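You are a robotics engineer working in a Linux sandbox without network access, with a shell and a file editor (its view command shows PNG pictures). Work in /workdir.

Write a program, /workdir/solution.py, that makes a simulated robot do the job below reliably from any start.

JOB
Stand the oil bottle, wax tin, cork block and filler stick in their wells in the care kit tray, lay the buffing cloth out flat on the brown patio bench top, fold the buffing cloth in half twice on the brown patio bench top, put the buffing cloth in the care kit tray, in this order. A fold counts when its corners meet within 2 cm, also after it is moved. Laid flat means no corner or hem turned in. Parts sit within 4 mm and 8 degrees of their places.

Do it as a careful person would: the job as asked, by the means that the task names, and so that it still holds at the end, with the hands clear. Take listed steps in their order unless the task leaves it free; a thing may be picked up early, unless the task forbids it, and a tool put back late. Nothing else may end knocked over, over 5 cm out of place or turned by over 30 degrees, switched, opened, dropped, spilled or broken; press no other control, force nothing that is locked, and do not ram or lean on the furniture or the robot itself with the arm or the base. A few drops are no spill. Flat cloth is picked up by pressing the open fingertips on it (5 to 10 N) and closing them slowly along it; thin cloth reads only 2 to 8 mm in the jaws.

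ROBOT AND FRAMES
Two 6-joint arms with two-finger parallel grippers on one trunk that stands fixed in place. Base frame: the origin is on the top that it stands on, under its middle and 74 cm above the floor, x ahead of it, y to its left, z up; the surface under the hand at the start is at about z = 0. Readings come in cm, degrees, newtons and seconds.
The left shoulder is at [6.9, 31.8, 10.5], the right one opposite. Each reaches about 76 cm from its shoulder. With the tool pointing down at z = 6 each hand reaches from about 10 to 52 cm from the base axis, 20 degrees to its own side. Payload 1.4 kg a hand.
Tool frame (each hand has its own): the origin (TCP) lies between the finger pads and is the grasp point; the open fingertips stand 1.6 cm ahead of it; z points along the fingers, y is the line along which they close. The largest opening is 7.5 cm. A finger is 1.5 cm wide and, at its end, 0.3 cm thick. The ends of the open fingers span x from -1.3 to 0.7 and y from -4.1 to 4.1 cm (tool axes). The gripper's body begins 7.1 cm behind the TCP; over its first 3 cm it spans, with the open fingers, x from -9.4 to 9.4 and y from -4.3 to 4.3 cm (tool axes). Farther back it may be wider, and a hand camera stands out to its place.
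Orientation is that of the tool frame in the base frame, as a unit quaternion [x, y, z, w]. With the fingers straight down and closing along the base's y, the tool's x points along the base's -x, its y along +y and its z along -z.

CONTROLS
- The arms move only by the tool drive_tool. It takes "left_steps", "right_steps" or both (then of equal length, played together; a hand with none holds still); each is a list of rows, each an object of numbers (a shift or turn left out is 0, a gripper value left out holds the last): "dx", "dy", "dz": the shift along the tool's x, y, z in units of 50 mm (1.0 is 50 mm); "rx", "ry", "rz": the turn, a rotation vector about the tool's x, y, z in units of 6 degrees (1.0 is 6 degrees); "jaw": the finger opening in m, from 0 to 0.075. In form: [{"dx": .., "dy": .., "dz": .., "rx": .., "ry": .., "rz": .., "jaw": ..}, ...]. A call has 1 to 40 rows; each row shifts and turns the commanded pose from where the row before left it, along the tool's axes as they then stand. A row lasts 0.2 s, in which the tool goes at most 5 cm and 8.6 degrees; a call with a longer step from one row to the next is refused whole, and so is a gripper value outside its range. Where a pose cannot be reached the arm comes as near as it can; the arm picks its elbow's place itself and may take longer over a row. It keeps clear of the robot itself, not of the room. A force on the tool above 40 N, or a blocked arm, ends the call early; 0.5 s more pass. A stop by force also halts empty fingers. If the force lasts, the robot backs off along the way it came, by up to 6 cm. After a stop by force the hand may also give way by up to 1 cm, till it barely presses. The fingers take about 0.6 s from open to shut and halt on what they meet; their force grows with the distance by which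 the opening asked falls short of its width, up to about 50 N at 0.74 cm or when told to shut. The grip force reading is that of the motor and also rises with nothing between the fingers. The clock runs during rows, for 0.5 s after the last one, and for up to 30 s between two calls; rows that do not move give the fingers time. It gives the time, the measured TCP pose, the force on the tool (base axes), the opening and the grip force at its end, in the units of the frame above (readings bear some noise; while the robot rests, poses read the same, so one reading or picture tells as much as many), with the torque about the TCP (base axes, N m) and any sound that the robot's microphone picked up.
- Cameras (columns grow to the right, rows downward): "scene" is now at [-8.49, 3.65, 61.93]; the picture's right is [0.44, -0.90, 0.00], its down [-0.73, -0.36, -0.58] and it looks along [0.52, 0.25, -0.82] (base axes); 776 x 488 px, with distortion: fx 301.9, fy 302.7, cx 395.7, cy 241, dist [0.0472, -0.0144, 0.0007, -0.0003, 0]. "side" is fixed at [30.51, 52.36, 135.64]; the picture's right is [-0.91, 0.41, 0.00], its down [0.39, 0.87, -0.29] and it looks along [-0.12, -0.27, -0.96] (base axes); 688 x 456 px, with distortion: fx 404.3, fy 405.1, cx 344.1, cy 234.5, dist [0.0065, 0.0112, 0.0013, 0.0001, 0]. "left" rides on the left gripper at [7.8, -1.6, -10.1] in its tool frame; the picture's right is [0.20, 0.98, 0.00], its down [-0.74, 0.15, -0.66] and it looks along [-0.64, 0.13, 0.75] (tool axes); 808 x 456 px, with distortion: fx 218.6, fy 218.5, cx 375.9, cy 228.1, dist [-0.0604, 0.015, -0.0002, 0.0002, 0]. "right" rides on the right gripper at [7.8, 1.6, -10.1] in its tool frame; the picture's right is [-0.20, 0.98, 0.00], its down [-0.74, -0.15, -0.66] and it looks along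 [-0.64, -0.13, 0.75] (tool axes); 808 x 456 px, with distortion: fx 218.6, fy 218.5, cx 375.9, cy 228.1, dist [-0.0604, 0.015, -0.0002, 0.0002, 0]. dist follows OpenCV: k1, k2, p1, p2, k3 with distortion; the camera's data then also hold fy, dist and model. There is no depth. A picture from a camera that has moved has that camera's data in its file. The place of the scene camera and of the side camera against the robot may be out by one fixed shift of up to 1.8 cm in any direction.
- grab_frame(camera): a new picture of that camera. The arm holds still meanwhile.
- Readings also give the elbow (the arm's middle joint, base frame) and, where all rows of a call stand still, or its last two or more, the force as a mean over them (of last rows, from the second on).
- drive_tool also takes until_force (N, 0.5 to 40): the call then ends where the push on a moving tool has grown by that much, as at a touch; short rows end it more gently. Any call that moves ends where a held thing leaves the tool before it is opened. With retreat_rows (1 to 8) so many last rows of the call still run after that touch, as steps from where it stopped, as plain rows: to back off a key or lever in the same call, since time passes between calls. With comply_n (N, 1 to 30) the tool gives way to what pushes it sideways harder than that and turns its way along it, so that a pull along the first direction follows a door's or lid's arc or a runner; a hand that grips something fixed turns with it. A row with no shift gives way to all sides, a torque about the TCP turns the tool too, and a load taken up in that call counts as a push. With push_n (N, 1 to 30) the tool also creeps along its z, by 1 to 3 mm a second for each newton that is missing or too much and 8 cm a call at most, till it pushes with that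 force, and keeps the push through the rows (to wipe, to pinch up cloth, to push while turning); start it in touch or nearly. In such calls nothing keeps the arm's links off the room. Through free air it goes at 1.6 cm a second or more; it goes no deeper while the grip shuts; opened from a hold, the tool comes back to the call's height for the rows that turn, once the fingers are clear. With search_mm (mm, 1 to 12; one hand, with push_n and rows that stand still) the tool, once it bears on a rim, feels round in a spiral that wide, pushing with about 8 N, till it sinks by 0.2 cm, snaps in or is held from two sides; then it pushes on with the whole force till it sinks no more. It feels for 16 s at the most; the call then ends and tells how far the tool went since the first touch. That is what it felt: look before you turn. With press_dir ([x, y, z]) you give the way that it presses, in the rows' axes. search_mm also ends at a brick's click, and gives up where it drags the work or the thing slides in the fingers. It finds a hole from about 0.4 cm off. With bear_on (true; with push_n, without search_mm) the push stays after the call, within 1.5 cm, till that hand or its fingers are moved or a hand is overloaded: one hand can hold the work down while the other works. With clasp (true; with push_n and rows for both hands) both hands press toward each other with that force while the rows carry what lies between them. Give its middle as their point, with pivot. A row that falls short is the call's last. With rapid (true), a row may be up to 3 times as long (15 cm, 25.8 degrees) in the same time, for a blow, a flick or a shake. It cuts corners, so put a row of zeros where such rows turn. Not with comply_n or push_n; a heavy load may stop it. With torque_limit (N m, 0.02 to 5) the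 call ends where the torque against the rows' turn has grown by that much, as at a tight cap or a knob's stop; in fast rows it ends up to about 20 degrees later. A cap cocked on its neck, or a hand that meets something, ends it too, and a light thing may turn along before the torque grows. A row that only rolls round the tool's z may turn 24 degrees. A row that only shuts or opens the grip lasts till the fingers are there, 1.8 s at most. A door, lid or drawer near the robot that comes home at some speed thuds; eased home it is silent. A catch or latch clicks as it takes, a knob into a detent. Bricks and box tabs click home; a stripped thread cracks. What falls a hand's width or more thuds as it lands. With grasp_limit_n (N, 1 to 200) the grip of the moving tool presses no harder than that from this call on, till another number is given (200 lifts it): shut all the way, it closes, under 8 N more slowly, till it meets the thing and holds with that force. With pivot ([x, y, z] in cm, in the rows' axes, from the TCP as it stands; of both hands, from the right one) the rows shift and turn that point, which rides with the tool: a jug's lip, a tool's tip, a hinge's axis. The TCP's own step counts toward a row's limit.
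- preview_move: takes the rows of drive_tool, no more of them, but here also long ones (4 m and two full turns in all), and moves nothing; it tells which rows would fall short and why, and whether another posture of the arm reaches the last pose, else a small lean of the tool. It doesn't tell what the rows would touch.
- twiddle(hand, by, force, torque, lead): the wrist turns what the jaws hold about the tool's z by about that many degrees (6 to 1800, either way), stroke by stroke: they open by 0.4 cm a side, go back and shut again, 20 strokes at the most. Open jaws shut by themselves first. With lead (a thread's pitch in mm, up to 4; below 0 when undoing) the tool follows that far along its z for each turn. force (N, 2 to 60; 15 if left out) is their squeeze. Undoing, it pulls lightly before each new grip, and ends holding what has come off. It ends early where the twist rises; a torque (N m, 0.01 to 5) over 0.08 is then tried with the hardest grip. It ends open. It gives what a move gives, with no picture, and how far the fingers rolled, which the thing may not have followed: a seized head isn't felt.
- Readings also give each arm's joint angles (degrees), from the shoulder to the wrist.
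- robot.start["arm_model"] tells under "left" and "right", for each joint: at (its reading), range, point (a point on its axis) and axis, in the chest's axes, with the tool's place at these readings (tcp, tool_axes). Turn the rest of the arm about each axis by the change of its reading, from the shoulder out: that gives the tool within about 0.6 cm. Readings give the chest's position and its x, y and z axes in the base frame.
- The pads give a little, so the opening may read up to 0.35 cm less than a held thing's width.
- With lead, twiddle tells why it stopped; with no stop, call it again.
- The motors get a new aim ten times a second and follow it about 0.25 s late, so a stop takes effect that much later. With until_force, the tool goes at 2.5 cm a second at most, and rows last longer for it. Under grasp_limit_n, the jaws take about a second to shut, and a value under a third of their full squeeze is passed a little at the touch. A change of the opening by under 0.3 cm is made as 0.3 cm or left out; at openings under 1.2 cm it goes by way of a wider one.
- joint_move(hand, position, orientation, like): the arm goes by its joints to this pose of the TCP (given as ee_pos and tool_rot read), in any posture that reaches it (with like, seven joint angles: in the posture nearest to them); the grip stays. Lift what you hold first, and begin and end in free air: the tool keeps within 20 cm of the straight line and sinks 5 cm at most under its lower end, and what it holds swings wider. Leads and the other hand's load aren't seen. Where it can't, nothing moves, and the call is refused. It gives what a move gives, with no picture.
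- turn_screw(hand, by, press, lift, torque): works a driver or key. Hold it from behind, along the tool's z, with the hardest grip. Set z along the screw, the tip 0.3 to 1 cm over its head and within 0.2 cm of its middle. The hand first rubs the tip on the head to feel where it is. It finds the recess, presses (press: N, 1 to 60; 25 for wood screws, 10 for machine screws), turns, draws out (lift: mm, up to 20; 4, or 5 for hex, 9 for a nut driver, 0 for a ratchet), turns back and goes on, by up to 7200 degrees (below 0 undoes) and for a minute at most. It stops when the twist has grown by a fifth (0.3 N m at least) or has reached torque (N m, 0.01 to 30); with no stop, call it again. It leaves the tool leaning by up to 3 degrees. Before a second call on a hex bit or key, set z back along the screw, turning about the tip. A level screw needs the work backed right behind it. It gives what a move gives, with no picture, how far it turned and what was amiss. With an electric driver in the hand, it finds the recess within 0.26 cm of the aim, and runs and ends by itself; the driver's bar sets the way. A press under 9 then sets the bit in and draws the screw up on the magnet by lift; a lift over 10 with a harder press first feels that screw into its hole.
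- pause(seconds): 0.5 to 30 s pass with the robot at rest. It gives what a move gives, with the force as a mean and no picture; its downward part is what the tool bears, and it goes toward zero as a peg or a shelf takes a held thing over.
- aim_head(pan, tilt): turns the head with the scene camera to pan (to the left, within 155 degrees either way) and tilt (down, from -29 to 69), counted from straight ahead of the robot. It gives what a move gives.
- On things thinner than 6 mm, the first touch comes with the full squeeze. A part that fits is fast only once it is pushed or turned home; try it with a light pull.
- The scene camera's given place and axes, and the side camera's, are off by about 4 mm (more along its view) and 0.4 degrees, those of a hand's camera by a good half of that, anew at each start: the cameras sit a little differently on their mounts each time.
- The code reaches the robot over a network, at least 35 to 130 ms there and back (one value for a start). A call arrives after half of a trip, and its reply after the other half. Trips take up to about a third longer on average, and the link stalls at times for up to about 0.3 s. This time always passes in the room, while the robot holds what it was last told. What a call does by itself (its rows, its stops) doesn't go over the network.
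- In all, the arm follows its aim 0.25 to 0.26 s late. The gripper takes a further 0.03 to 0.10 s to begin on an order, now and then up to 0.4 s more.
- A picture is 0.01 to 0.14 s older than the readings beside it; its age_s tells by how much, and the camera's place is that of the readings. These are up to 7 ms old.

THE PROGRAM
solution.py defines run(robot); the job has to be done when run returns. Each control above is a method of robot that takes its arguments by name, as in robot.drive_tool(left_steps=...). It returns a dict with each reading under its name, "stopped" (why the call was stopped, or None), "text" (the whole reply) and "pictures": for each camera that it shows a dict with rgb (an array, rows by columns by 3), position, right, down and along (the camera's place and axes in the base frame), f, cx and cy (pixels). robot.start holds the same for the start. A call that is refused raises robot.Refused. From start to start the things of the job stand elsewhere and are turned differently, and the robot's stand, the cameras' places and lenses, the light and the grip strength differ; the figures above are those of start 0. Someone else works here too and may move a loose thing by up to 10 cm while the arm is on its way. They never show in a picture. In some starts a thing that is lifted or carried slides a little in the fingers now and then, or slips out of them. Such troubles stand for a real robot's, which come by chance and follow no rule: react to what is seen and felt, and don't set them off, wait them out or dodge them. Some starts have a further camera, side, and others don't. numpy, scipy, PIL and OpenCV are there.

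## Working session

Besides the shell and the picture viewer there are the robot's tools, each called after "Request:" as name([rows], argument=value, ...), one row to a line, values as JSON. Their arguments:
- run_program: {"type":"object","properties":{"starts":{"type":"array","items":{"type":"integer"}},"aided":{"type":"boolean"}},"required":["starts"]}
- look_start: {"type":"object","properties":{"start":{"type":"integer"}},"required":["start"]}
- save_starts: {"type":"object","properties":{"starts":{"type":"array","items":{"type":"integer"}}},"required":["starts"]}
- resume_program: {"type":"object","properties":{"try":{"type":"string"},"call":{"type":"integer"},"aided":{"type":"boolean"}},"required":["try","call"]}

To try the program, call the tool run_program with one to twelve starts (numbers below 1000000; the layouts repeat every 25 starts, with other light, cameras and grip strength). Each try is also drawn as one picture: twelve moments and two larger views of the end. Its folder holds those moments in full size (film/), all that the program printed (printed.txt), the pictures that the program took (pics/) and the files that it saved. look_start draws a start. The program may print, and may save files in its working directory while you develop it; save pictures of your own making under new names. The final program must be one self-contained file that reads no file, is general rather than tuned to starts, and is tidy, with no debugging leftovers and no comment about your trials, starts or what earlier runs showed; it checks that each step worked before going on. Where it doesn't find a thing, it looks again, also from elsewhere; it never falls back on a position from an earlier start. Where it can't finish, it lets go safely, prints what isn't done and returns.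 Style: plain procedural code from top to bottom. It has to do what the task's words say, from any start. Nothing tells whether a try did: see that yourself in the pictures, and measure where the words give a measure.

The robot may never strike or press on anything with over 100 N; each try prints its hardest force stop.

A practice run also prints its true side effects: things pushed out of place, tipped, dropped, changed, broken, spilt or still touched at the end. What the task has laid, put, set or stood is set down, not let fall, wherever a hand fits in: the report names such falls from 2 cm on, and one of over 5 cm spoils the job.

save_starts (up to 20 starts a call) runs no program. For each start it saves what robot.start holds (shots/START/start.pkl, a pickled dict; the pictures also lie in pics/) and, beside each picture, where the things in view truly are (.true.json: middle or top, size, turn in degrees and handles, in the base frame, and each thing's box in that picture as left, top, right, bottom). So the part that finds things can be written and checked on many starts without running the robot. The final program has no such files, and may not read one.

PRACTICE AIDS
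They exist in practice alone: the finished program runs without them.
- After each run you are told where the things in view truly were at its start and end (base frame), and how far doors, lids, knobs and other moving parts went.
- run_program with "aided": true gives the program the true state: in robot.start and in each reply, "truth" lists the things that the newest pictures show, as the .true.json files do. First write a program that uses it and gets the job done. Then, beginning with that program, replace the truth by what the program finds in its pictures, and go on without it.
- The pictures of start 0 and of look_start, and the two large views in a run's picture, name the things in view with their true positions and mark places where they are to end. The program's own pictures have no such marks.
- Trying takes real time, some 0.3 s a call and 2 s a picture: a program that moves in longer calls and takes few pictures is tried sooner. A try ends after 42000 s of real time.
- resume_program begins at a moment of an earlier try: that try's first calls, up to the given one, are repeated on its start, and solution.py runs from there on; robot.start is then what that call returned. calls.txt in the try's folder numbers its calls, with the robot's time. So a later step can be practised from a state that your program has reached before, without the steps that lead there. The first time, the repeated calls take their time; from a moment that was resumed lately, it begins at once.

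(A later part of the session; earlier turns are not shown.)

```bash
cd /workdir; ls dev dev/src; cat solution.py; wc -l dev/src/*.py; cat dev/build.py; cat dev/dbg.py
```

```text
dev:
__pycache__
build.py
core.py
data.py
dbg.py
kin0.py
lib0.py
list.py
m1.png
m2.png
mont.py
show.py
showp.py
src
t1.py
t10.py
t11.pkl
t11.py
t12.py
t13.py
t14.py
t15.py
t16.py
t17.py
t18.py
t19.py
t2.pkl
t2.py
t20.py
t21.py
t22.py
t23.py
t24.py
t25.py
t26.py
t27.py
t28.py
t3.py
t4.py
t5.py
t6.py
t7.py
t8.py
t9.py
tray0.py
truth.py
vis0.py

dev/src:
00_head.py
10_geometry.py
20_hand.py
30_tray.py
40_motion.py
50_looking.py
60_part_sight.py
62_parts.py
64_stand.py
70_cloth.py
72_pinch.py
74_flatten.py
import sys; sys.path.insert(0,'/workdir/dev')
from dbg import *
def _fit(r,job,view,part,*a,**k):
    if view.cam!='scene' and a[2][0]>.1 and a[2][1]>.15: log('   fit',part.name,view.cam,round(r[1],2),r[0][0]-a[0][0])
    view.fits=getattr(view,'fits',[])+[(part.name,r[0],view.pose)]
wrap_fn('fit_part',_fit)
@guarded
def run(robot,box):
    job=begin(robot); box.append(job); job.trace=log
    rise_clear(job); calibrate(job); keep(job,'cal')
    for k,part in enumerate(PARTS):
        stand_in_well(job,part,PARTS[k:]); log('DONE',part.name,job.reading['time'],robot.calls)
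    park(job); look(job,'scene','end'); keep(job,'parts')
    for part in PARTS:
        t=[t for n,t in robot.truth.items() if n.endswith(part.name)][0]
        log('END',part.name,np.array(t['centre'])-robot.truth['care kit tray']['centre']-at_height(part.seat,part.height/2-1.2),t['tilt'])
   63 dev/src/00_head.py
  242 dev/src/10_geometry.py
   75 dev/src/20_hand.py
  148 dev/src/30_tray.py
  230 dev/src/40_motion.py
  114 dev/src/50_looking.py
  167 dev/src/60_part_sight.py
   84 dev/src/62_parts.py
  205 dev/src/64_stand.py
   56 dev/src/70_cloth.py
   74 dev/src/72_pinch.py
   93 dev/src/74_flatten.py
 1551 total
import glob,sys
src='\n\n'.join(open(f).read().rstrip('\n')+'\n' for f in sorted(glob.glob('/workdir/dev/src/*.py')))
open('/workdir/dev/core.py','w').write(src)
if 'final' in sys.argv: open('/workdir/solution.py','w').write(src)
"""dev helpers: truth, logging"""
import os,pickle,time,core
from core import *
np.set_printoptions(precision=2,suppress=True,linewidth=200)
def start_no(): return int(os.getcwd().split('start')[-1])
LOGF=None
def log(*a):
    global LOGF
    if LOGF is None: LOGF=open('log.txt','w')
    print(*a,file=LOGF,flush=True)
class Spy:
    """wraps robot: remembers truth, keeps pictures"""
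    def __init__(s,robot): s.r=robot; s.start=robot.start; s.Refused=robot.Refused; s.truth={t['name']:t for t in robot.start.get('truth') or []}; s.n=0; s.pics=[]; s.calls=0; s.t0=time.time(); s.cmd={h:read_pose(robot.start,h) for h in HANDS}; s.moves=[]
    def __getattr__(s,name):
        f=getattr(s.r,name)
        def g(**kw):
            r=f(**kw); s.calls+=1
            if name=='drive_tool':
                for h in HANDS:
                    if h+'_steps' not in kw: continue
                    Q=[]
                    for w in kw[h+'_steps']:
                        s.cmd[h]=compose(s.cmd[h],(5*np.array([w.get(k,0) for k in('dx','dy','dz')]),rot(6*np.array([w.get(k,0) for k in('rx','ry','rz')])))); Q.append(inverse(h,s.cmd[h]))
                    if r['stopped']: s.cmd[h]=read_pose(r,h)
                    s.moves.append((h,Q,inverse(h,read_pose(r,h)),r['stopped'],s.calls))
            if name=='grab_frame':
                s.n+=1; s.truth.update({t['name']:t for t in r.get('truth') or []}); s.seen=[t['name'] for t in r.get('truth') or []]
            elif r.get('stopped'): log('STOPPED',name,r['stopped'])
            return r
        return g
_look=core.look
def look(job,camera,tag=''):
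    v=_look(job,camera); v.cam=camera; v.tag=tag; v.truth=dict(job.robot.truth); v.reading={k:x for k,x in job.reading.items() if k not in('pictures','text','truth','arm_model')}; v.arms={h:job.q[h].copy() for h in HANDS}
    job.robot.pics.append(v); return v
core.look=look
def dump(job):
    job.moves=job.robot.moves; job.trace=None
    for v in job.robot.pics:
        v.png=cv2.imencode('.png',v.rgb)[1]; v.rgb=None; v.hidden=np.packbits(v.hidden)
    pickle.dump((SimpleNamespace(**{k:v for k,v in vars(job).items() if k!='robot'}),job.robot.pics),open('views.pkl','wb'))
def load(run):
    job,V=pickle.load(open(f'/workdir/runs/{run}/views.pkl','rb'))
    for v in V:
        v.rgb=cv2.imdecode(v.png,1); v.hidden=np.unpackbits(v.hidden)[:v.rgb[:,:,0].size].reshape(v.rgb.shape[:2])>0
    return job,V
def keep(job,name): pickle.dump(SimpleNamespace(**{k:v for k,v in vars(job).items() if k not in('robot','reading','trace')}),open(f'job_{name}.pkl','wb')); log('KEEP',name,'calls',job.robot.calls,'t',job.reading['time'])
def restore(robot,run,name):
    job=pickle.load(open(f'/workdir/runs/{run}/job_{name}.pkl','rb')); job.robot=robot; job.trace=log; note(job,robot.start); job.load=getattr(job,'load',dict.fromkeys(HANDS,np.zeros((0,3)))); return job
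def miss(job,hand,pose):
    p,R=tool(job,hand); return p-pose[0],rotvec(R@pose[1].T)
def cloth(job,tag,cam='scene'):
    look(job,cam,tag); return truth_log(job,tag)
def truth_log(job,tag):
    t=job.robot.truth['buffing cloth']; C=np.array(t['own_corners'])
    log('CLOTH',tag,'' if 'buffing cloth' in job.robot.seen else 'STALE',C.tolist(),t['lies_open'],'t',job.reading['time'],'calls',job.robot.calls)
    return C
def tag(job,name): job.robot.pics[-1].tag=name
def spread(C): return round(max(norm(a[:2]-b[:2]) for a in C for b in C),1)
def wrap_fn(name,after=None,before=None):
    f=getattr(core,name)
    def g(*a,**k):
        if before: before(*a,**k)
        r=f(*a,**k)
        if after: after(r,*a,**k)
        return r
    setattr(core,name,g); globals()[name]=g
def _pinched(r,job,spots,*a,**k):
    for h,p in spots.items(): log('  pinch',h,tip_of(p)[:2].round(1),'yaw',round(heading(p[1][:,1])-90),'tilt',round(math.degrees(math.acos(-p[1][2,2]))),'off',(tip_of(tool(job,h))-tip_of(p)).round(1),'w',width(job,h))
wrap_fn('pinch',_pinched)
def true_parts(job,seated=True):
    for part in PARTS:
        job.places[part.name]=compose(job.tray,(at_height(part.seat,.6),np.eye(3)))

def parts_from_truth(job):
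    for part in PARTS:
        for n,t in job.robot.truth.items():
            if n.endswith(part.name): job.places[part.name]=(at_height(t['centre'],t['foot_top_z'][0]),rot_z(t['yaw']+90))
def guarded(f):
    def run(robot):
        import traceback
        box=[]
        try: f(Spy(robot),box)
        except Exception as e: log('FAILED',traceback.format_exc()[-900:])
        finally:
            if box: dump(box[0])
    return run
```

```bash
cd /workdir; cat dev/src/00_head.py dev/src/10_geometry.py dev/src/20_hand.py dev/src/30_tray.py
```

```text
"""Stock the care kit tray: stand four parts in their wells, then flatten, fold and stow the cloth.

Lengths are in cm and angles in degrees, in the robot's base frame unless said otherwise.
"""
import itertools
import math
from types import SimpleNamespace

import cv2
import numpy as np
from scipy.optimize import least_squares
from scipy.spatial.transform import Rotation

HANDS = ("left", "right")
UP = np.array([0.0, 0.0, 1.0])
DOWN = np.diag([-1.0, 1.0, -1.0])

# The arms: pan, shoulder, elbow, wrist pitch, wrist side and roll.
ARM_BASE = {"left": np.array([6.0, 30.0, 10.5]), "right": np.array([6.0, -30.0, 10.5])}
SHOULDER_OUT, UPPER_ARM, WRIST_LINK = 2.0, 26.4, 7.4
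FOREARM = np.array([24.5, 0.0, 6.0])
TOOL_OFFSET = np.array([4.4, 0.0, 16.63])
FINGERTIP = np.array([0.1, 0.0, 1.6])
JOINT_LOW = np.array([-148.0, -88.0, -68.0, -178.0, -88.0, -118.0])
JOINT_HIGH = np.array([148.0, 118.0, 85.0, -2.0, 88.0, 118.0])
FRICTION_LAG = np.array([0.37, 1.12, 0.86, 0.78, 0.7, 0.74])
STIFFNESS = np.array([80.0, 80.0, 80.0, 10.0, 10.0, 10.0])
# How far out an arm may be: its joints' zeros, its base's place, and its camera's place and aim.
ERROR_SPREAD = np.array([1.5, 1.5, 2.0, 2.5, 2.5, 4.0] + [2.0] * 3 + [0.15] * 3 + [0.3] * 3)
# Tool poses from which a hand's camera sees the tray: offset from the tray, pitch, side tilt and roll.
CALIBRATION_VIEWS = {
    "left": (((0, 4, 20), 22, 0, 0), ((12, -4, 19), 27, 0, 0), ((8, 8, 19), 22, 0, -40),
             ((-2, -12, 20), 25, 0, 50), ((-6, 0, 18), 15, 20, 0)),
    "right": (((0, -14, 22), 35, 0, 0), ((-10, -14, 20), 22, 0, 0), ((-12, -8, 22), 30, 0, -40),
              ((6, -20, 20), 27, 0, 50), ((6, -24, 24), 35, 30, 40)),
}

# The tray, in its own frame: the origin is under its middle, x points to the rack with the wells.
TRAY_HALF, TRAY_HEIGHT, TRAY_FLOOR, RACK_TOP = (16.5, 12.8), 3.6, 0.6, 2.3
BAY_CENTRE, BAY_HALF = np.array([-3.93, 0.0]), (11.94, 12.17)
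RACK_CENTRE, RACK_HALF = np.array([12.2, 0.0]), (3.67, 12.17)
TRAY_WALLS = (((-16.19, 0), (0.31, 12.8)), ((8.27, 0), (0.26, 12.8)), ((16.19, 0), (0.31, 12.8)),
              ((0, -12.49), (16.5, 0.31)), ((0, 12.49), (16.5, 0.31)))

# Colours against the bench's, as logarithms: brightness when lit from above, red over green, green over blue.
AMBER, BROWN, BLACK = (-0.1, 0.2, 0.3), (-0.1, 0.02, 0.13), (-0.35, -0.25, -0.25)
STEEL, YELLOW, CORK = (0.27, -0.07, -0.06), (0.31, -0.07, 0.7), (0.25, -0.03, 0.11)
GREY, GREEN, ORANGE = (0.5, -0.19, -0.17), (0.1, -0.3, -0.16), (0.24, 0.02, 0.16)
SHADE = np.array([-0.75, 0.07, 0.06])
# The parts in the order of the job. A size is a radius or two half sides; grip is how far above the foot
# the fingers end. A profile runs from the foot to the top's middle: share of the size, height, colour from there on.
PARTS = (
    SimpleNamespace(name="oil bottle", size=(1.95,), height=10.4, grip=4.0, well=(2.08,), seat=np.array([12.28, -8.85]),
                    profile=((1, 0, BROWN), (1, 7.25, AMBER), (0.59, 8.55, BLACK), (0.59, 10.4, BLACK), (0, 10.4, None))),
    SimpleNamespace(name="wax tin", size=(2.7,), height=3.8, grip=2.05, well=(2.83,), seat=np.array([12.28, -2.23]),
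                    profile=((1, 0, STEEL), (1, 3.8, None), (0.91, 3.8, YELLOW), (0, 3.8, None))),
    SimpleNamespace(name="cork block", size=(2.8, 1.8), height=3.8, grip=2.05, well=(2.95, 1.95), seat=np.array([12.28, 5.02]),
                    profile=((1, 0, CORK), (1, 3.8, CORK), (0, 3.8, None))),
    SimpleNamespace(name="filler stick", size=(0.9,), height=6.8, grip=4.3, well=(1.03,), seat=np.array([12.28, 9.84]),
                    profile=((1, 0, GREY), (1, 2.0, GREEN), (1, 4.35, ORANGE), (1, 6.8, ORANGE), (0, 6.8, None))),
)
GRIP_FORCE, GRIP_SLACK, RELEASE_SLACK = 40.0, 2.4, 1.0
CLOTH_SIDE, PINCH_OPENING = 35.0, 4.0
# --------------------------------------------------------------------------- geometry


def rot(vector):
    """Rotation matrix of a rotation vector in degrees."""
    return cv2.Rodrigues(np.radians(np.asarray(vector, float)))[0]


def rotvec(matrix):
    """Rotation vector, in degrees, of a rotation matrix."""
    return np.degrees(cv2.Rodrigues(np.ascontiguousarray(matrix, float))[0].ravel())


def rot_x(angle):
    c, s = math.cos(math.radians(angle)), math.sin(math.radians(angle))
    return np.array([[1, 0, 0], [0, c, -s], [0, s, c]])


def rot_y(angle):
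    c, s = math.cos(math.radians(angle)), math.sin(math.radians(angle))
    return np.array([[c, 0, s], [0, 1, 0], [-s, 0, c]])


def rot_z(angle):
    c, s = math.cos(math.radians(angle)), math.sin(math.radians(angle))
    return np.array([[c, -s, 0], [s, c, 0], [0, 0, 1]])


def attitude(yaw, pitch=0.0):
    """Tool axes with level jaws, the fingers tipped from straight down towards the heading yaw."""
    return rot_z(yaw) @ rot_y(-pitch) @ DOWN


def norm(vector):
    return float(np.linalg.norm(vector))


def unit(vector):
    return np.asarray(vector, float) / max(norm(vector), 1e-9)


def heading(vector):
    return math.degrees(math.atan2(vector[1], vector[0]))


def direction(angle):
    return np.array([math.cos(math.radians(angle)), math.sin(math.radians(angle))])


def wrap(angle, period=360.0):
    return (angle + period / 2) % period - period / 2


def at_height(point, z):
    return np.array([point[0], point[1], z], float)


def compose(a, b):
    """Poses are pairs of position and axes; this is pose b, given in frame a, in a's parent frame."""
    return a[0] + a[1] @ b[0], a[1] @ b[1]


def invert(pose):
    return -pose[1].T @ pose[0], pose[1].T


def nudge(pose, change):
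    """The pose shifted by change[:3] and turned by change[3:], both in the parent's axes."""
    return pose[0] + change[:3], rot(change[3:6]) @ pose[1]


def blend(a, b, share):
    return a[0] + (b[0] - a[0]) * share, a[1] @ rot(rotvec(a[1].T @ b[1]) * share)


def place_points(pose, points):
    return np.asarray(points) @ pose[1].T + pose[0]


def grid_points(xs, ys, cell, z=0.0):
    """A level grid of points; x grows with the rows and y with the columns."""
    x, y = np.mgrid[xs[0]:xs[1] + cell / 2:cell, ys[0]:ys[1] + cell / 2:cell]
    return np.stack([x, y, np.full(x.shape, float(z))], -1)


# --------------------------------------------------------------------------- arm model


def tip_pose(point, axes):
    """The tool's pose with the fingertips at a point."""
    return np.asarray(point, float) - axes @ FINGERTIP, axes


def tip_of(pose):
    return pose[0] + pose[1] @ FINGERTIP


def chain(hand, q):
    """Elbow, wrist and tool pose for the joint angles (all zero: upper arm upright, tool down)."""
    axes = rot_z(q[0])
    point = ARM_BASE[hand] + axes[:, 0] * SHOULDER_OUT
    axes = axes @ rot_y(q[1])
    elbow = point + axes[:, 2] * UPPER_ARM
    axes = axes @ rot_y(q[2])
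    wrist = elbow + axes @ FOREARM
    axes = axes @ rot_y(q[3])
    point = wrist - axes[:, 2] * WRIST_LINK
    axes = axes @ rot_x(q[4]) @ rot_z(q[5]) @ DOWN
    return elbow, wrist, (point + axes @ TOOL_OFFSET, axes)


def forward(hand, q):
    return chain(hand, q)[2]


def inverse(hand, pose):
    """Joint angles for a tool pose, or None beyond the arm's length."""
    point = pose[0] - pose[1] @ TOOL_OFFSET - ARM_BASE[hand]
    pan = heading(point)
    m = rot_z(-pan) @ pose[1] @ DOWN
    pitch = math.atan2(m[0, 2], m[2, 2])
    out = math.hypot(point[0], point[1]) - SHOULDER_OUT + WRIST_LINK * math.sin(pitch)
    up = point[2] + WRIST_LINK * math.cos(pitch)
    fore = math.hypot(FOREARM[0], FOREARM[2])
    cosine = (out ** 2 + up ** 2 - UPPER_ARM ** 2 - fore ** 2) / (2 * UPPER_ARM * fore)
    if abs(cosine) > 1:
        return None
    bend = math.acos(cosine)
    shoulder = math.atan2(out, up) - math.atan2(fore * math.sin(bend), UPPER_ARM + fore * cosine)
    elbow = bend - math.atan2(FOREARM[0], FOREARM[2])
    side, roll = -math.asin(max(-1.0, min(1.0, m[1, 2]))), math.atan2(m[1, 0], m[1, 1])
    return np.r_[pan, np.degrees([shoulder, elbow, pitch - shoulder - elbow, side, roll])]


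def true_pose(job, hand, q, errors=None):
    """Where the tool really is at these joint readings, by the calibration."""
    errors = job.errors[hand] if errors is None else errors
    position, axes = forward(hand, q + errors[:6])
    return position + errors[6:9], axes


def camera_pose(job, hand, q, errors=None):
    errors = job.errors[hand] if errors is None else errors
    return compose(true_pose(job, hand, q, errors), nudge(job.mount[hand], errors[9:15]))


def joints_for(job, hand, pose, margin=2.5):
    """The joint readings at which the tool really has this pose, or None if it can't get there."""
    q = inverse(hand, (pose[0] - job.errors[hand][6:9], pose[1]))
    if q is None:
        return None
    q = q - job.errors[hand][:6]
    return q if np.all(q > JOINT_LOW + margin) and np.all(q < JOINT_HIGH - margin) else None


# --------------------------------------------------------------------------- cameras


def given_pose(picture):
    u, _, v = np.linalg.svd(np.array([picture["right"], picture["down"], picture["along"]]).T)
    return np.array(picture["position"], float), u @ v


def make_view(picture):
    """A picture with its lens and its camera's pose."""
    return SimpleNamespace(
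        rgb=np.ascontiguousarray(picture["rgb"]), pose=given_pose(picture), given=given_pose(picture),
        focal=np.array([picture["f"], picture.get("fy", picture["f"])]),
        centre=np.array([picture["cx"], picture["cy"]]),
        dist=np.array(picture.get("dist", np.zeros(5)), float), hidden=np.zeros(picture["rgb"].shape[:2], bool))


def project(view, points, pose=None):
    """Pixel positions of points; those behind the camera land far outside the picture."""
    position, axes = pose or view.pose
    local = (np.asarray(points, float) - position) @ axes
    depth = np.maximum(local[..., 2], 1e-3)
    x, y = local[..., 0] / depth, local[..., 1] / depth
    k1, k2, p1, p2, k3 = view.dist
    r2 = np.minimum(x * x + y * y, 4 if k2 < 0 else 9)
    gain = 1 + r2 * (k1 + r2 * (k2 + r2 * k3))
    u = x * gain + 2 * p1 * x * y + p2 * (r2 + 2 * x * x)
    v = y * gain + 2 * p2 * x * y + p1 * (r2 + 2 * y * y)
    return np.stack([u, v], -1) * view.focal + view.centre


def rays(view, pixels):
    pixels = np.asarray(pixels, float)
    matrix = np.array([[view.focal[0], 0, view.centre[0]], [0, view.focal[1], view.centre[1]], [0, 0, 1]])
    flat = cv2.undistortPointsIter(pixels.reshape(-1, 1, 2), matrix, view.dist, None, None, (3, 30, 1e-5))
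    return np.concatenate([flat.reshape(pixels.shape), np.ones(pixels.shape[:-1] + (1,))], -1) @ view.pose[1].T


def on_plane(view, pixels, z):
    """The points at height z that the pixels show."""
    ray = rays(view, pixels)
    return view.pose[0] + ray * ((z - view.pose[0][2]) / np.minimum(ray[..., 2], -1e-3))[..., None]


def sample(image, pixels, outside=0.0):
    """Interpolated values of a float image at an array of pixel positions."""
    pixels = np.asarray(pixels, np.float32)
    count = pixels.size // 2
    flat = np.zeros((count // 1024 + 1, 1024, 2), np.float32)
    flat.reshape(-1, 2)[:count] = np.clip(pixels.reshape(-1, 2), -1e4, 1e4)
    values = cv2.remap(image, flat, None, cv2.INTER_LINEAR, borderValue=(outside,) * 3)
    return values.reshape(-1, *image.shape[2:])[:count].reshape(pixels.shape[:-1] + image.shape[2:])


def visible(view, pixels):
    """Which pixels lie in the picture and aren't behind the robot's own hand."""
    return sample(view.hidden.astype(np.float32), pixels, 1.0) < 0.01


def smooth(view, sigma):
    return cv2.GaussianBlur(view.rgb.astype(np.float32), (0, 0), sigma)


def find_edges(view, image, points, tangents, normals, signs, reach):
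    """Search across each model edge for the step in the image that it should make.

    The image rises along the normal where the sign is 1 and falls where it is -1; with several
    channels, the strongest step of any kind counts. Gives the indices of the edges that were found,
    their pixels and the unit normals in the picture.
    """
    pixels = project(view, points)
    along = project(view, points + 0.02 * tangents) - pixels
    across = np.c_[-along[:, 1], along[:, 0]] / (np.linalg.norm(along, axis=1)[:, None] + 1e-12)
    across *= np.sign(((project(view, points + 0.02 * normals) - pixels) * across).sum(1))[:, None]
    usable = np.flatnonzero((signs != 0) & visible(view, pixels + 3 * across) & visible(view, pixels - 3 * across))
    offsets = np.arange(-reach - 0.5, reach + 0.51, 0.25)
    profile = sample(image, pixels[usable, None] + offsets[:, None] * across[usable, None])
    slope = profile[:, 4:] - profile[:, :-4]
    slope = np.linalg.norm(slope, axis=2) if slope.ndim == 3 else slope * signs[usable, None]
    offsets = offsets[2:-2]
    best = np.argmax(slope * np.exp(-0.5 * (offsets / reach) ** 2), axis=1)
    inner, row = np.clip(best, 1, len(offsets) - 2), np.arange(len(usable))
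    before, peak, after = slope[row, inner - 1], slope[row, inner], slope[row, inner + 1]
    shift = offsets[inner] + 0.25 * np.clip((before - after) / (2 * (before - 2 * peak + after) - 1e-6), -1, 1)
    good = (best == inner) & (peak > 2)
    found = usable[good]
    return found, pixels[found] + shift[good, None] * across[found], across[found]
# --------------------------------------------------------------------------- the hand's shape


def box_corners(xs, ys, zs):
    return np.array([(x, y, z) for x in xs for y in ys for z in zs], float)


def finger_corners(side, opening):
    """The corners of a finger in the tool's frame: four at its tip, then four at its root."""
    inner = side * opening / 2
    return np.r_[box_corners((-1.2, 0.6), (inner, inner + side * 0.35), (1.6,)),
                 box_corners((-6.2, 1.8), (inner, inner + side * 2.1), (-6.6,))]


def hide_hand(view, mount, opening):
    """Mark the pixels that show the camera's own gripper."""
    body = box_corners((-9.4, 1.2), (-6.0, 6.0), (-7.1, -9.0))
    mask = np.zeros(view.hidden.shape, np.uint8)
    for corners in (finger_corners(1, opening), finger_corners(-1, opening), body):
        cv2.fillConvexPoly(mask, cv2.convexHull(project(view, corners, mount).astype(np.int32)), 1)
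    view.hidden = cv2.dilate(mask, np.ones((17, 17))) > 0
    view.hidden[int(project(view, body, mount)[:, 1].min()) + 40:] = True


def hand_points(job, hand, opening):
    """Points all over the fingers, what they hold, the gripper's body and its camera, in the tool's frame."""
    points = [job.load[hand], box_corners(np.linspace(-9.4, 1.2, 7), np.linspace(-4.8, 4.8, 7), (-7.1, -10.0, -13.0)),
              box_corners((-8.0, -4.4, -0.8), (-3.5, 0.0, 3.5), (-16.0, -19.0)),
              job.mount[hand][0] + box_corners(*[(-1.7, 0.0, 1.7)] * 3)]
    for side in (-1, 1):
        tip, root = finger_corners(side, opening).reshape(2, 4, 3)
        for share in np.linspace(0, 1, 8):
            level = tip + (root - tip) * share
            points += [level, (level[:2] + level[2:]) / 2]
    return np.concatenate(points)


def distance_to(thing, points):
    """How far points are from a thing: a cylinder or a box, with its pose at the middle of its foot."""
    local = (points - thing.pose[0]) @ thing.pose[1]
    if len(thing.size) == 1:
        beyond = np.stack([np.linalg.norm(local[..., :2], axis=-1) - thing.size[0],
                           np.abs(local[..., 2] - thing.height / 2) - thing.height / 2], -1)
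    else:
        beyond = np.abs(local) - (*thing.size, thing.height)
    return np.linalg.norm(np.maximum(beyond, 0), axis=-1) + np.minimum(beyond.max(-1), 0)


def obstacles(job):
    """The camera's pole, the tray's walls and the parts as far as they are known, the parts with a berth."""
    things = [SimpleNamespace(pose=(np.zeros(3), np.eye(3)), size=(5.0,), height=70.0)]
    things += [SimpleNamespace(pose=compose(job.tray, (at_height(centre, 0), np.eye(3))), size=half, height=TRAY_HEIGHT)
               for centre, half in TRAY_WALLS if job.tray]
    return things + [SimpleNamespace(pose=job.places[part.name], size=np.add(part.size, 0.4), height=part.height + 0.5)
                     for part in PARTS if part.name in job.places]


def clearance(job, hand, poses, opening):
    """The least distance between the hand, at any of these poses, and the things around."""
    points = hand_points(job, hand, opening)
    may_touch = (points[:, 2] > -3) & (np.arange(len(points)) >= len(job.load[hand]))
    points = np.array([place_points(pose, points) for pose in poses])
    return min(points[:, ~may_touch, 2].min(), *(distance_to(thing, points).min() for thing in obstacles(job)))


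def arm_gap(job, q):
    """The room between the two arms at these joint angles."""
    clouds = []
    for hand in HANDS:
        elbow, wrist, pose = chain(hand, q[hand])
        spine = np.r_[np.linspace(elbow, wrist, 7), np.linspace(wrist, place_points(pose, (-4.4, 0, -11)), 5)]
        ends = place_points(pose, [job.mount[hand][0], (0, 0, 0), (-2, 0, -4)])
        clouds.append((np.r_[spine, ends], np.r_[[5.0] * 9, [6.5] * 3, 3.0, 3.0, 4.5]))
    (a, radii_a), (b, radii_b) = clouds
    return (np.linalg.norm(a[:, None] - b, axis=-1) - radii_a[:, None] - radii_b).min()
# --------------------------------------------------------------------------- the tray


def outline(size, centre=(0.0, 0.0), spacing=0.45):
    """Points and outward normals round a circle (size is a radius) or a rectangle (two half sides)."""
    if len(size) == 1:
        angles = np.linspace(0, 2 * np.pi, max(16, int(2 * np.pi * size[0] / spacing)), endpoint=False)
        normals = np.c_[np.cos(angles), np.sin(angles)]
        return centre + normals * size[0], normals
    points, normals = [], []
    for normal in np.array([(1, 0), (0, 1), (-1, 0), (0, -1)], float):
        half = abs(normal[::-1] @ size) - 0.25
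        for t in np.linspace(-half, half, int(2 * half / spacing) + 2):
            points.append(centre + normal * size + t * normal[::-1])
            normals.append(normal)
    return np.array(points), np.array(normals)


def inside(size, centre, points, margin=0.0):
    offset = points[..., :2] - centre
    if len(size) == 1:
        return np.linalg.norm(offset, axis=-1) < size[0] - margin
    return np.all(np.abs(offset) < np.array(size) - margin, axis=-1)


def in_wells(points, margin):
    return np.any([inside(part.well, part.seat, points, margin) for part in PARTS], axis=0)


def tray_edges(eye):
    """The tray's edges as seen from a point in its own frame: points, normals and brightness steps."""
    groups = [("outer", TRAY_HEIGHT, 1, *outline(TRAY_HALF, spacing=0.7)),
              ("bay", TRAY_HEIGHT, -1, *outline(BAY_HALF, BAY_CENTRE, 0.7)),
              ("rack", TRAY_HEIGHT, -1, *outline(RACK_HALF, RACK_CENTRE, 0.6))]
    for part in PARTS:
        groups += [(kind, z, -1, *outline(part.well, part.seat)) for kind, z in (("lip", RACK_TOP), ("foot", TRAY_FLOOR))]
    kinds = np.concatenate([[kind] * len(xy) for kind, _, _, xy, _ in groups])
    points = np.concatenate([np.c_[xy, np.full(len(xy), z)] for _, z, _, xy, _ in groups])
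    normals = np.concatenate([np.c_[n * way, np.zeros(len(n))] for _, _, way, _, n in groups])

    def sight_at(z):
        return eye + (points - eye) * ((z - eye[2]) / (points[:, 2] - eye[2]))[:, None]

    slant = ((eye - points) * normals).sum(1) / (eye[2] - points[:, 2])
    three_pixels = np.linalg.norm(points - eye, axis=1) / 75
    wall_shows = slant * (RACK_TOP - TRAY_FLOOR) > three_pixels
    over_rim = inside(RACK_HALF, RACK_CENTRE, sight_at(TRAY_HEIGHT), 0.2)
    signs = np.zeros(len(points))
    signs[(kinds == "outer") | (kinds == "rack")] = -1
    signs[(kinds == "bay") & (slant * (TRAY_HEIGHT - TRAY_FLOOR) > three_pixels)] = -1
    signs[(kinds == "lip") & over_rim & wall_shows] = -1
    signs[(kinds == "lip") & over_rim & (slant < 0) & in_wells(sight_at(TRAY_FLOOR), 0.15)] = 1
    signs[(kinds == "foot") & over_rim & wall_shows & in_wells(sight_at(RACK_TOP), 0.15)] = 1
    return points, normals, signs


def greenness(view):
    """How much greener than red each pixel is: high on the rack, low on wood, whatever the light."""
    r, g, _ = cv2.split(smooth(view, 1.2))
    return np.log((g + 12) / (r + 12))


def looks_green(points, eye):
    """Which points at the height of the rack's top show its green to an eye, all in the tray's frame."""
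    at_rim = eye + (points - eye) * (TRAY_HEIGHT - eye[2]) / (RACK_TOP - eye[2])
    return inside(RACK_HALF, RACK_CENTRE, points) & inside(RACK_HALF, RACK_CENTRE, at_rim) & ~in_wells(points, 0)


def aim_at_rack(view, tray, reach, twists=(0,)):
    """Turn the view's pose so that the rack's pattern falls on the green in the picture.

    The pattern is tried up to reach pixels off, and with each twist about the line of sight.
    """
    points = grid_points((5, 19.5), (-15.5, 15.5), 0.6, RACK_TOP).reshape(-1, 3)
    green = looks_green(points, place_points(invert(tray), view.pose[0]))
    points = place_points(tray, points)
    image = greenness(view)
    image = cv2.GaussianBlur(np.clip(image - np.median(image), -0.1, 0.4) * ~view.hidden, (0, 0), 2)
    shifts = np.mgrid[-reach:reach + 1:3, -reach:reach + 1:3].reshape(2, -1).T
    middle = np.clip(np.median(project(view, points[green]), axis=0), 0, view.rgb.shape[1::-1])
    expected, guesses = unit(rays(view, middle)), []
    for twist in twists:
        pose = nudge(view.pose, np.r_[0, 0, 0, expected * twist])
        scores = sample(image, project(view, points, pose) + shifts[:, None]) @ (green - green.mean())
        guesses.append((scores.max(), twist, shifts[scores.argmax()]))
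    _, twist, shift = max(guesses, key=lambda guess: guess[0])
    for turn in (np.degrees(np.cross(unit(rays(view, middle + shift)), expected)), expected * twist):
        view.pose = nudge(view.pose, np.r_[0, 0, 0, turn])


def fit_to_tray(view, tray, spread=(1.0, 2.0), reaches=(10, 7, 5, 3, 2)):
    """Move the view's pose till the tray's edges match the picture.

    spread is how far (cm, degrees) the pose may be out. Gives the matches, or None if too few agree.
    """
    grey = smooth(view, 0.7).mean(2)
    first, change, weights = view.pose, np.zeros(6), 1 / np.repeat(spread, 3)
    for reach in reaches:
        points, normals, signs = tray_edges(place_points(invert(tray), view.pose[0]))
        world, normals = place_points(tray, points), normals @ tray[1].T
        found, pixels, across = find_edges(view, grey, world, np.cross(normals, UP), normals, signs, reach)
        if len(found) < 40:
            return None

        def misfit(x):
            return np.r_[((project(view, world[found], nudge(first, x)) - pixels) * across).sum(1), x * weights]

        fit = least_squares(misfit, change, loss="cauchy", f_scale=reach / 5, max_nfev=15)
        change, view.pose = fit.x, nudge(first, fit.x)
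    agree = np.abs(fit.fun[:-6]) < 0.8
    expected = np.count_nonzero((signs != 0) & visible(view, project(view, world)))
    if agree.sum() < max(60, 0.5 * expected):
        return None
    return SimpleNamespace(view=view, points=points[found][agree], pixels=pixels[agree], across=across[agree])


def spot_tray(view):
    """The tray's pose, from its green rack and its edges, or None."""
    ground = grid_points((-10, 80), (-80, 80), 0.5, RACK_TOP)
    image = greenness(view)
    plan = sample(image, project(view, ground), float(np.median(image)))
    patch = grid_points((-14, 14), (-14, 14), 0.5, RACK_TOP)
    guesses = []
    for yaw in range(-180, 180, 4):
        points = patch @ rot_z(yaw) + at_height(RACK_CENTRE, 0)
        pattern = looks_green(points, at_height(RACK_CENTRE, 100)).astype(np.float32)
        near = inside(np.add(RACK_HALF, 1.8), RACK_CENTRE, points)
        scores = cv2.filter2D(plan, -1, (pattern - pattern[near].mean()) * near)
        guesses.append((scores.max(), yaw, ground.reshape(-1, 3)[scores.argmax()]))
    seen_from = view.pose
    for _, yaw, centre in sorted(guesses, key=lambda guess: -guess[0])[:10]:
        tray = (at_height(centre, 0) - rot_z(yaw) @ at_height(RACK_CENTRE, 0), rot_z(yaw))
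        match = fit_to_tray(view, tray, (1.0, 1.0), (6, 4, 3, 2))
        view.pose = seen_from
        if match:
            return tray_in_view(match, tray)
    return None


def tray_in_view(match, tray):
    """The pose on the bench at which the tray explains the matched edges, the camera staying put."""
    def moved(x):
        return nudge(tray, np.array([x[0], x[1], 0, 0, 0, x[2]]))

    def misfit(x):
        return ((project(match.view, place_points(moved(x), match.points)) - match.pixels) * match.across).sum(1)

    return moved(least_squares(misfit, np.zeros(3), loss="soft_l1").x)
```

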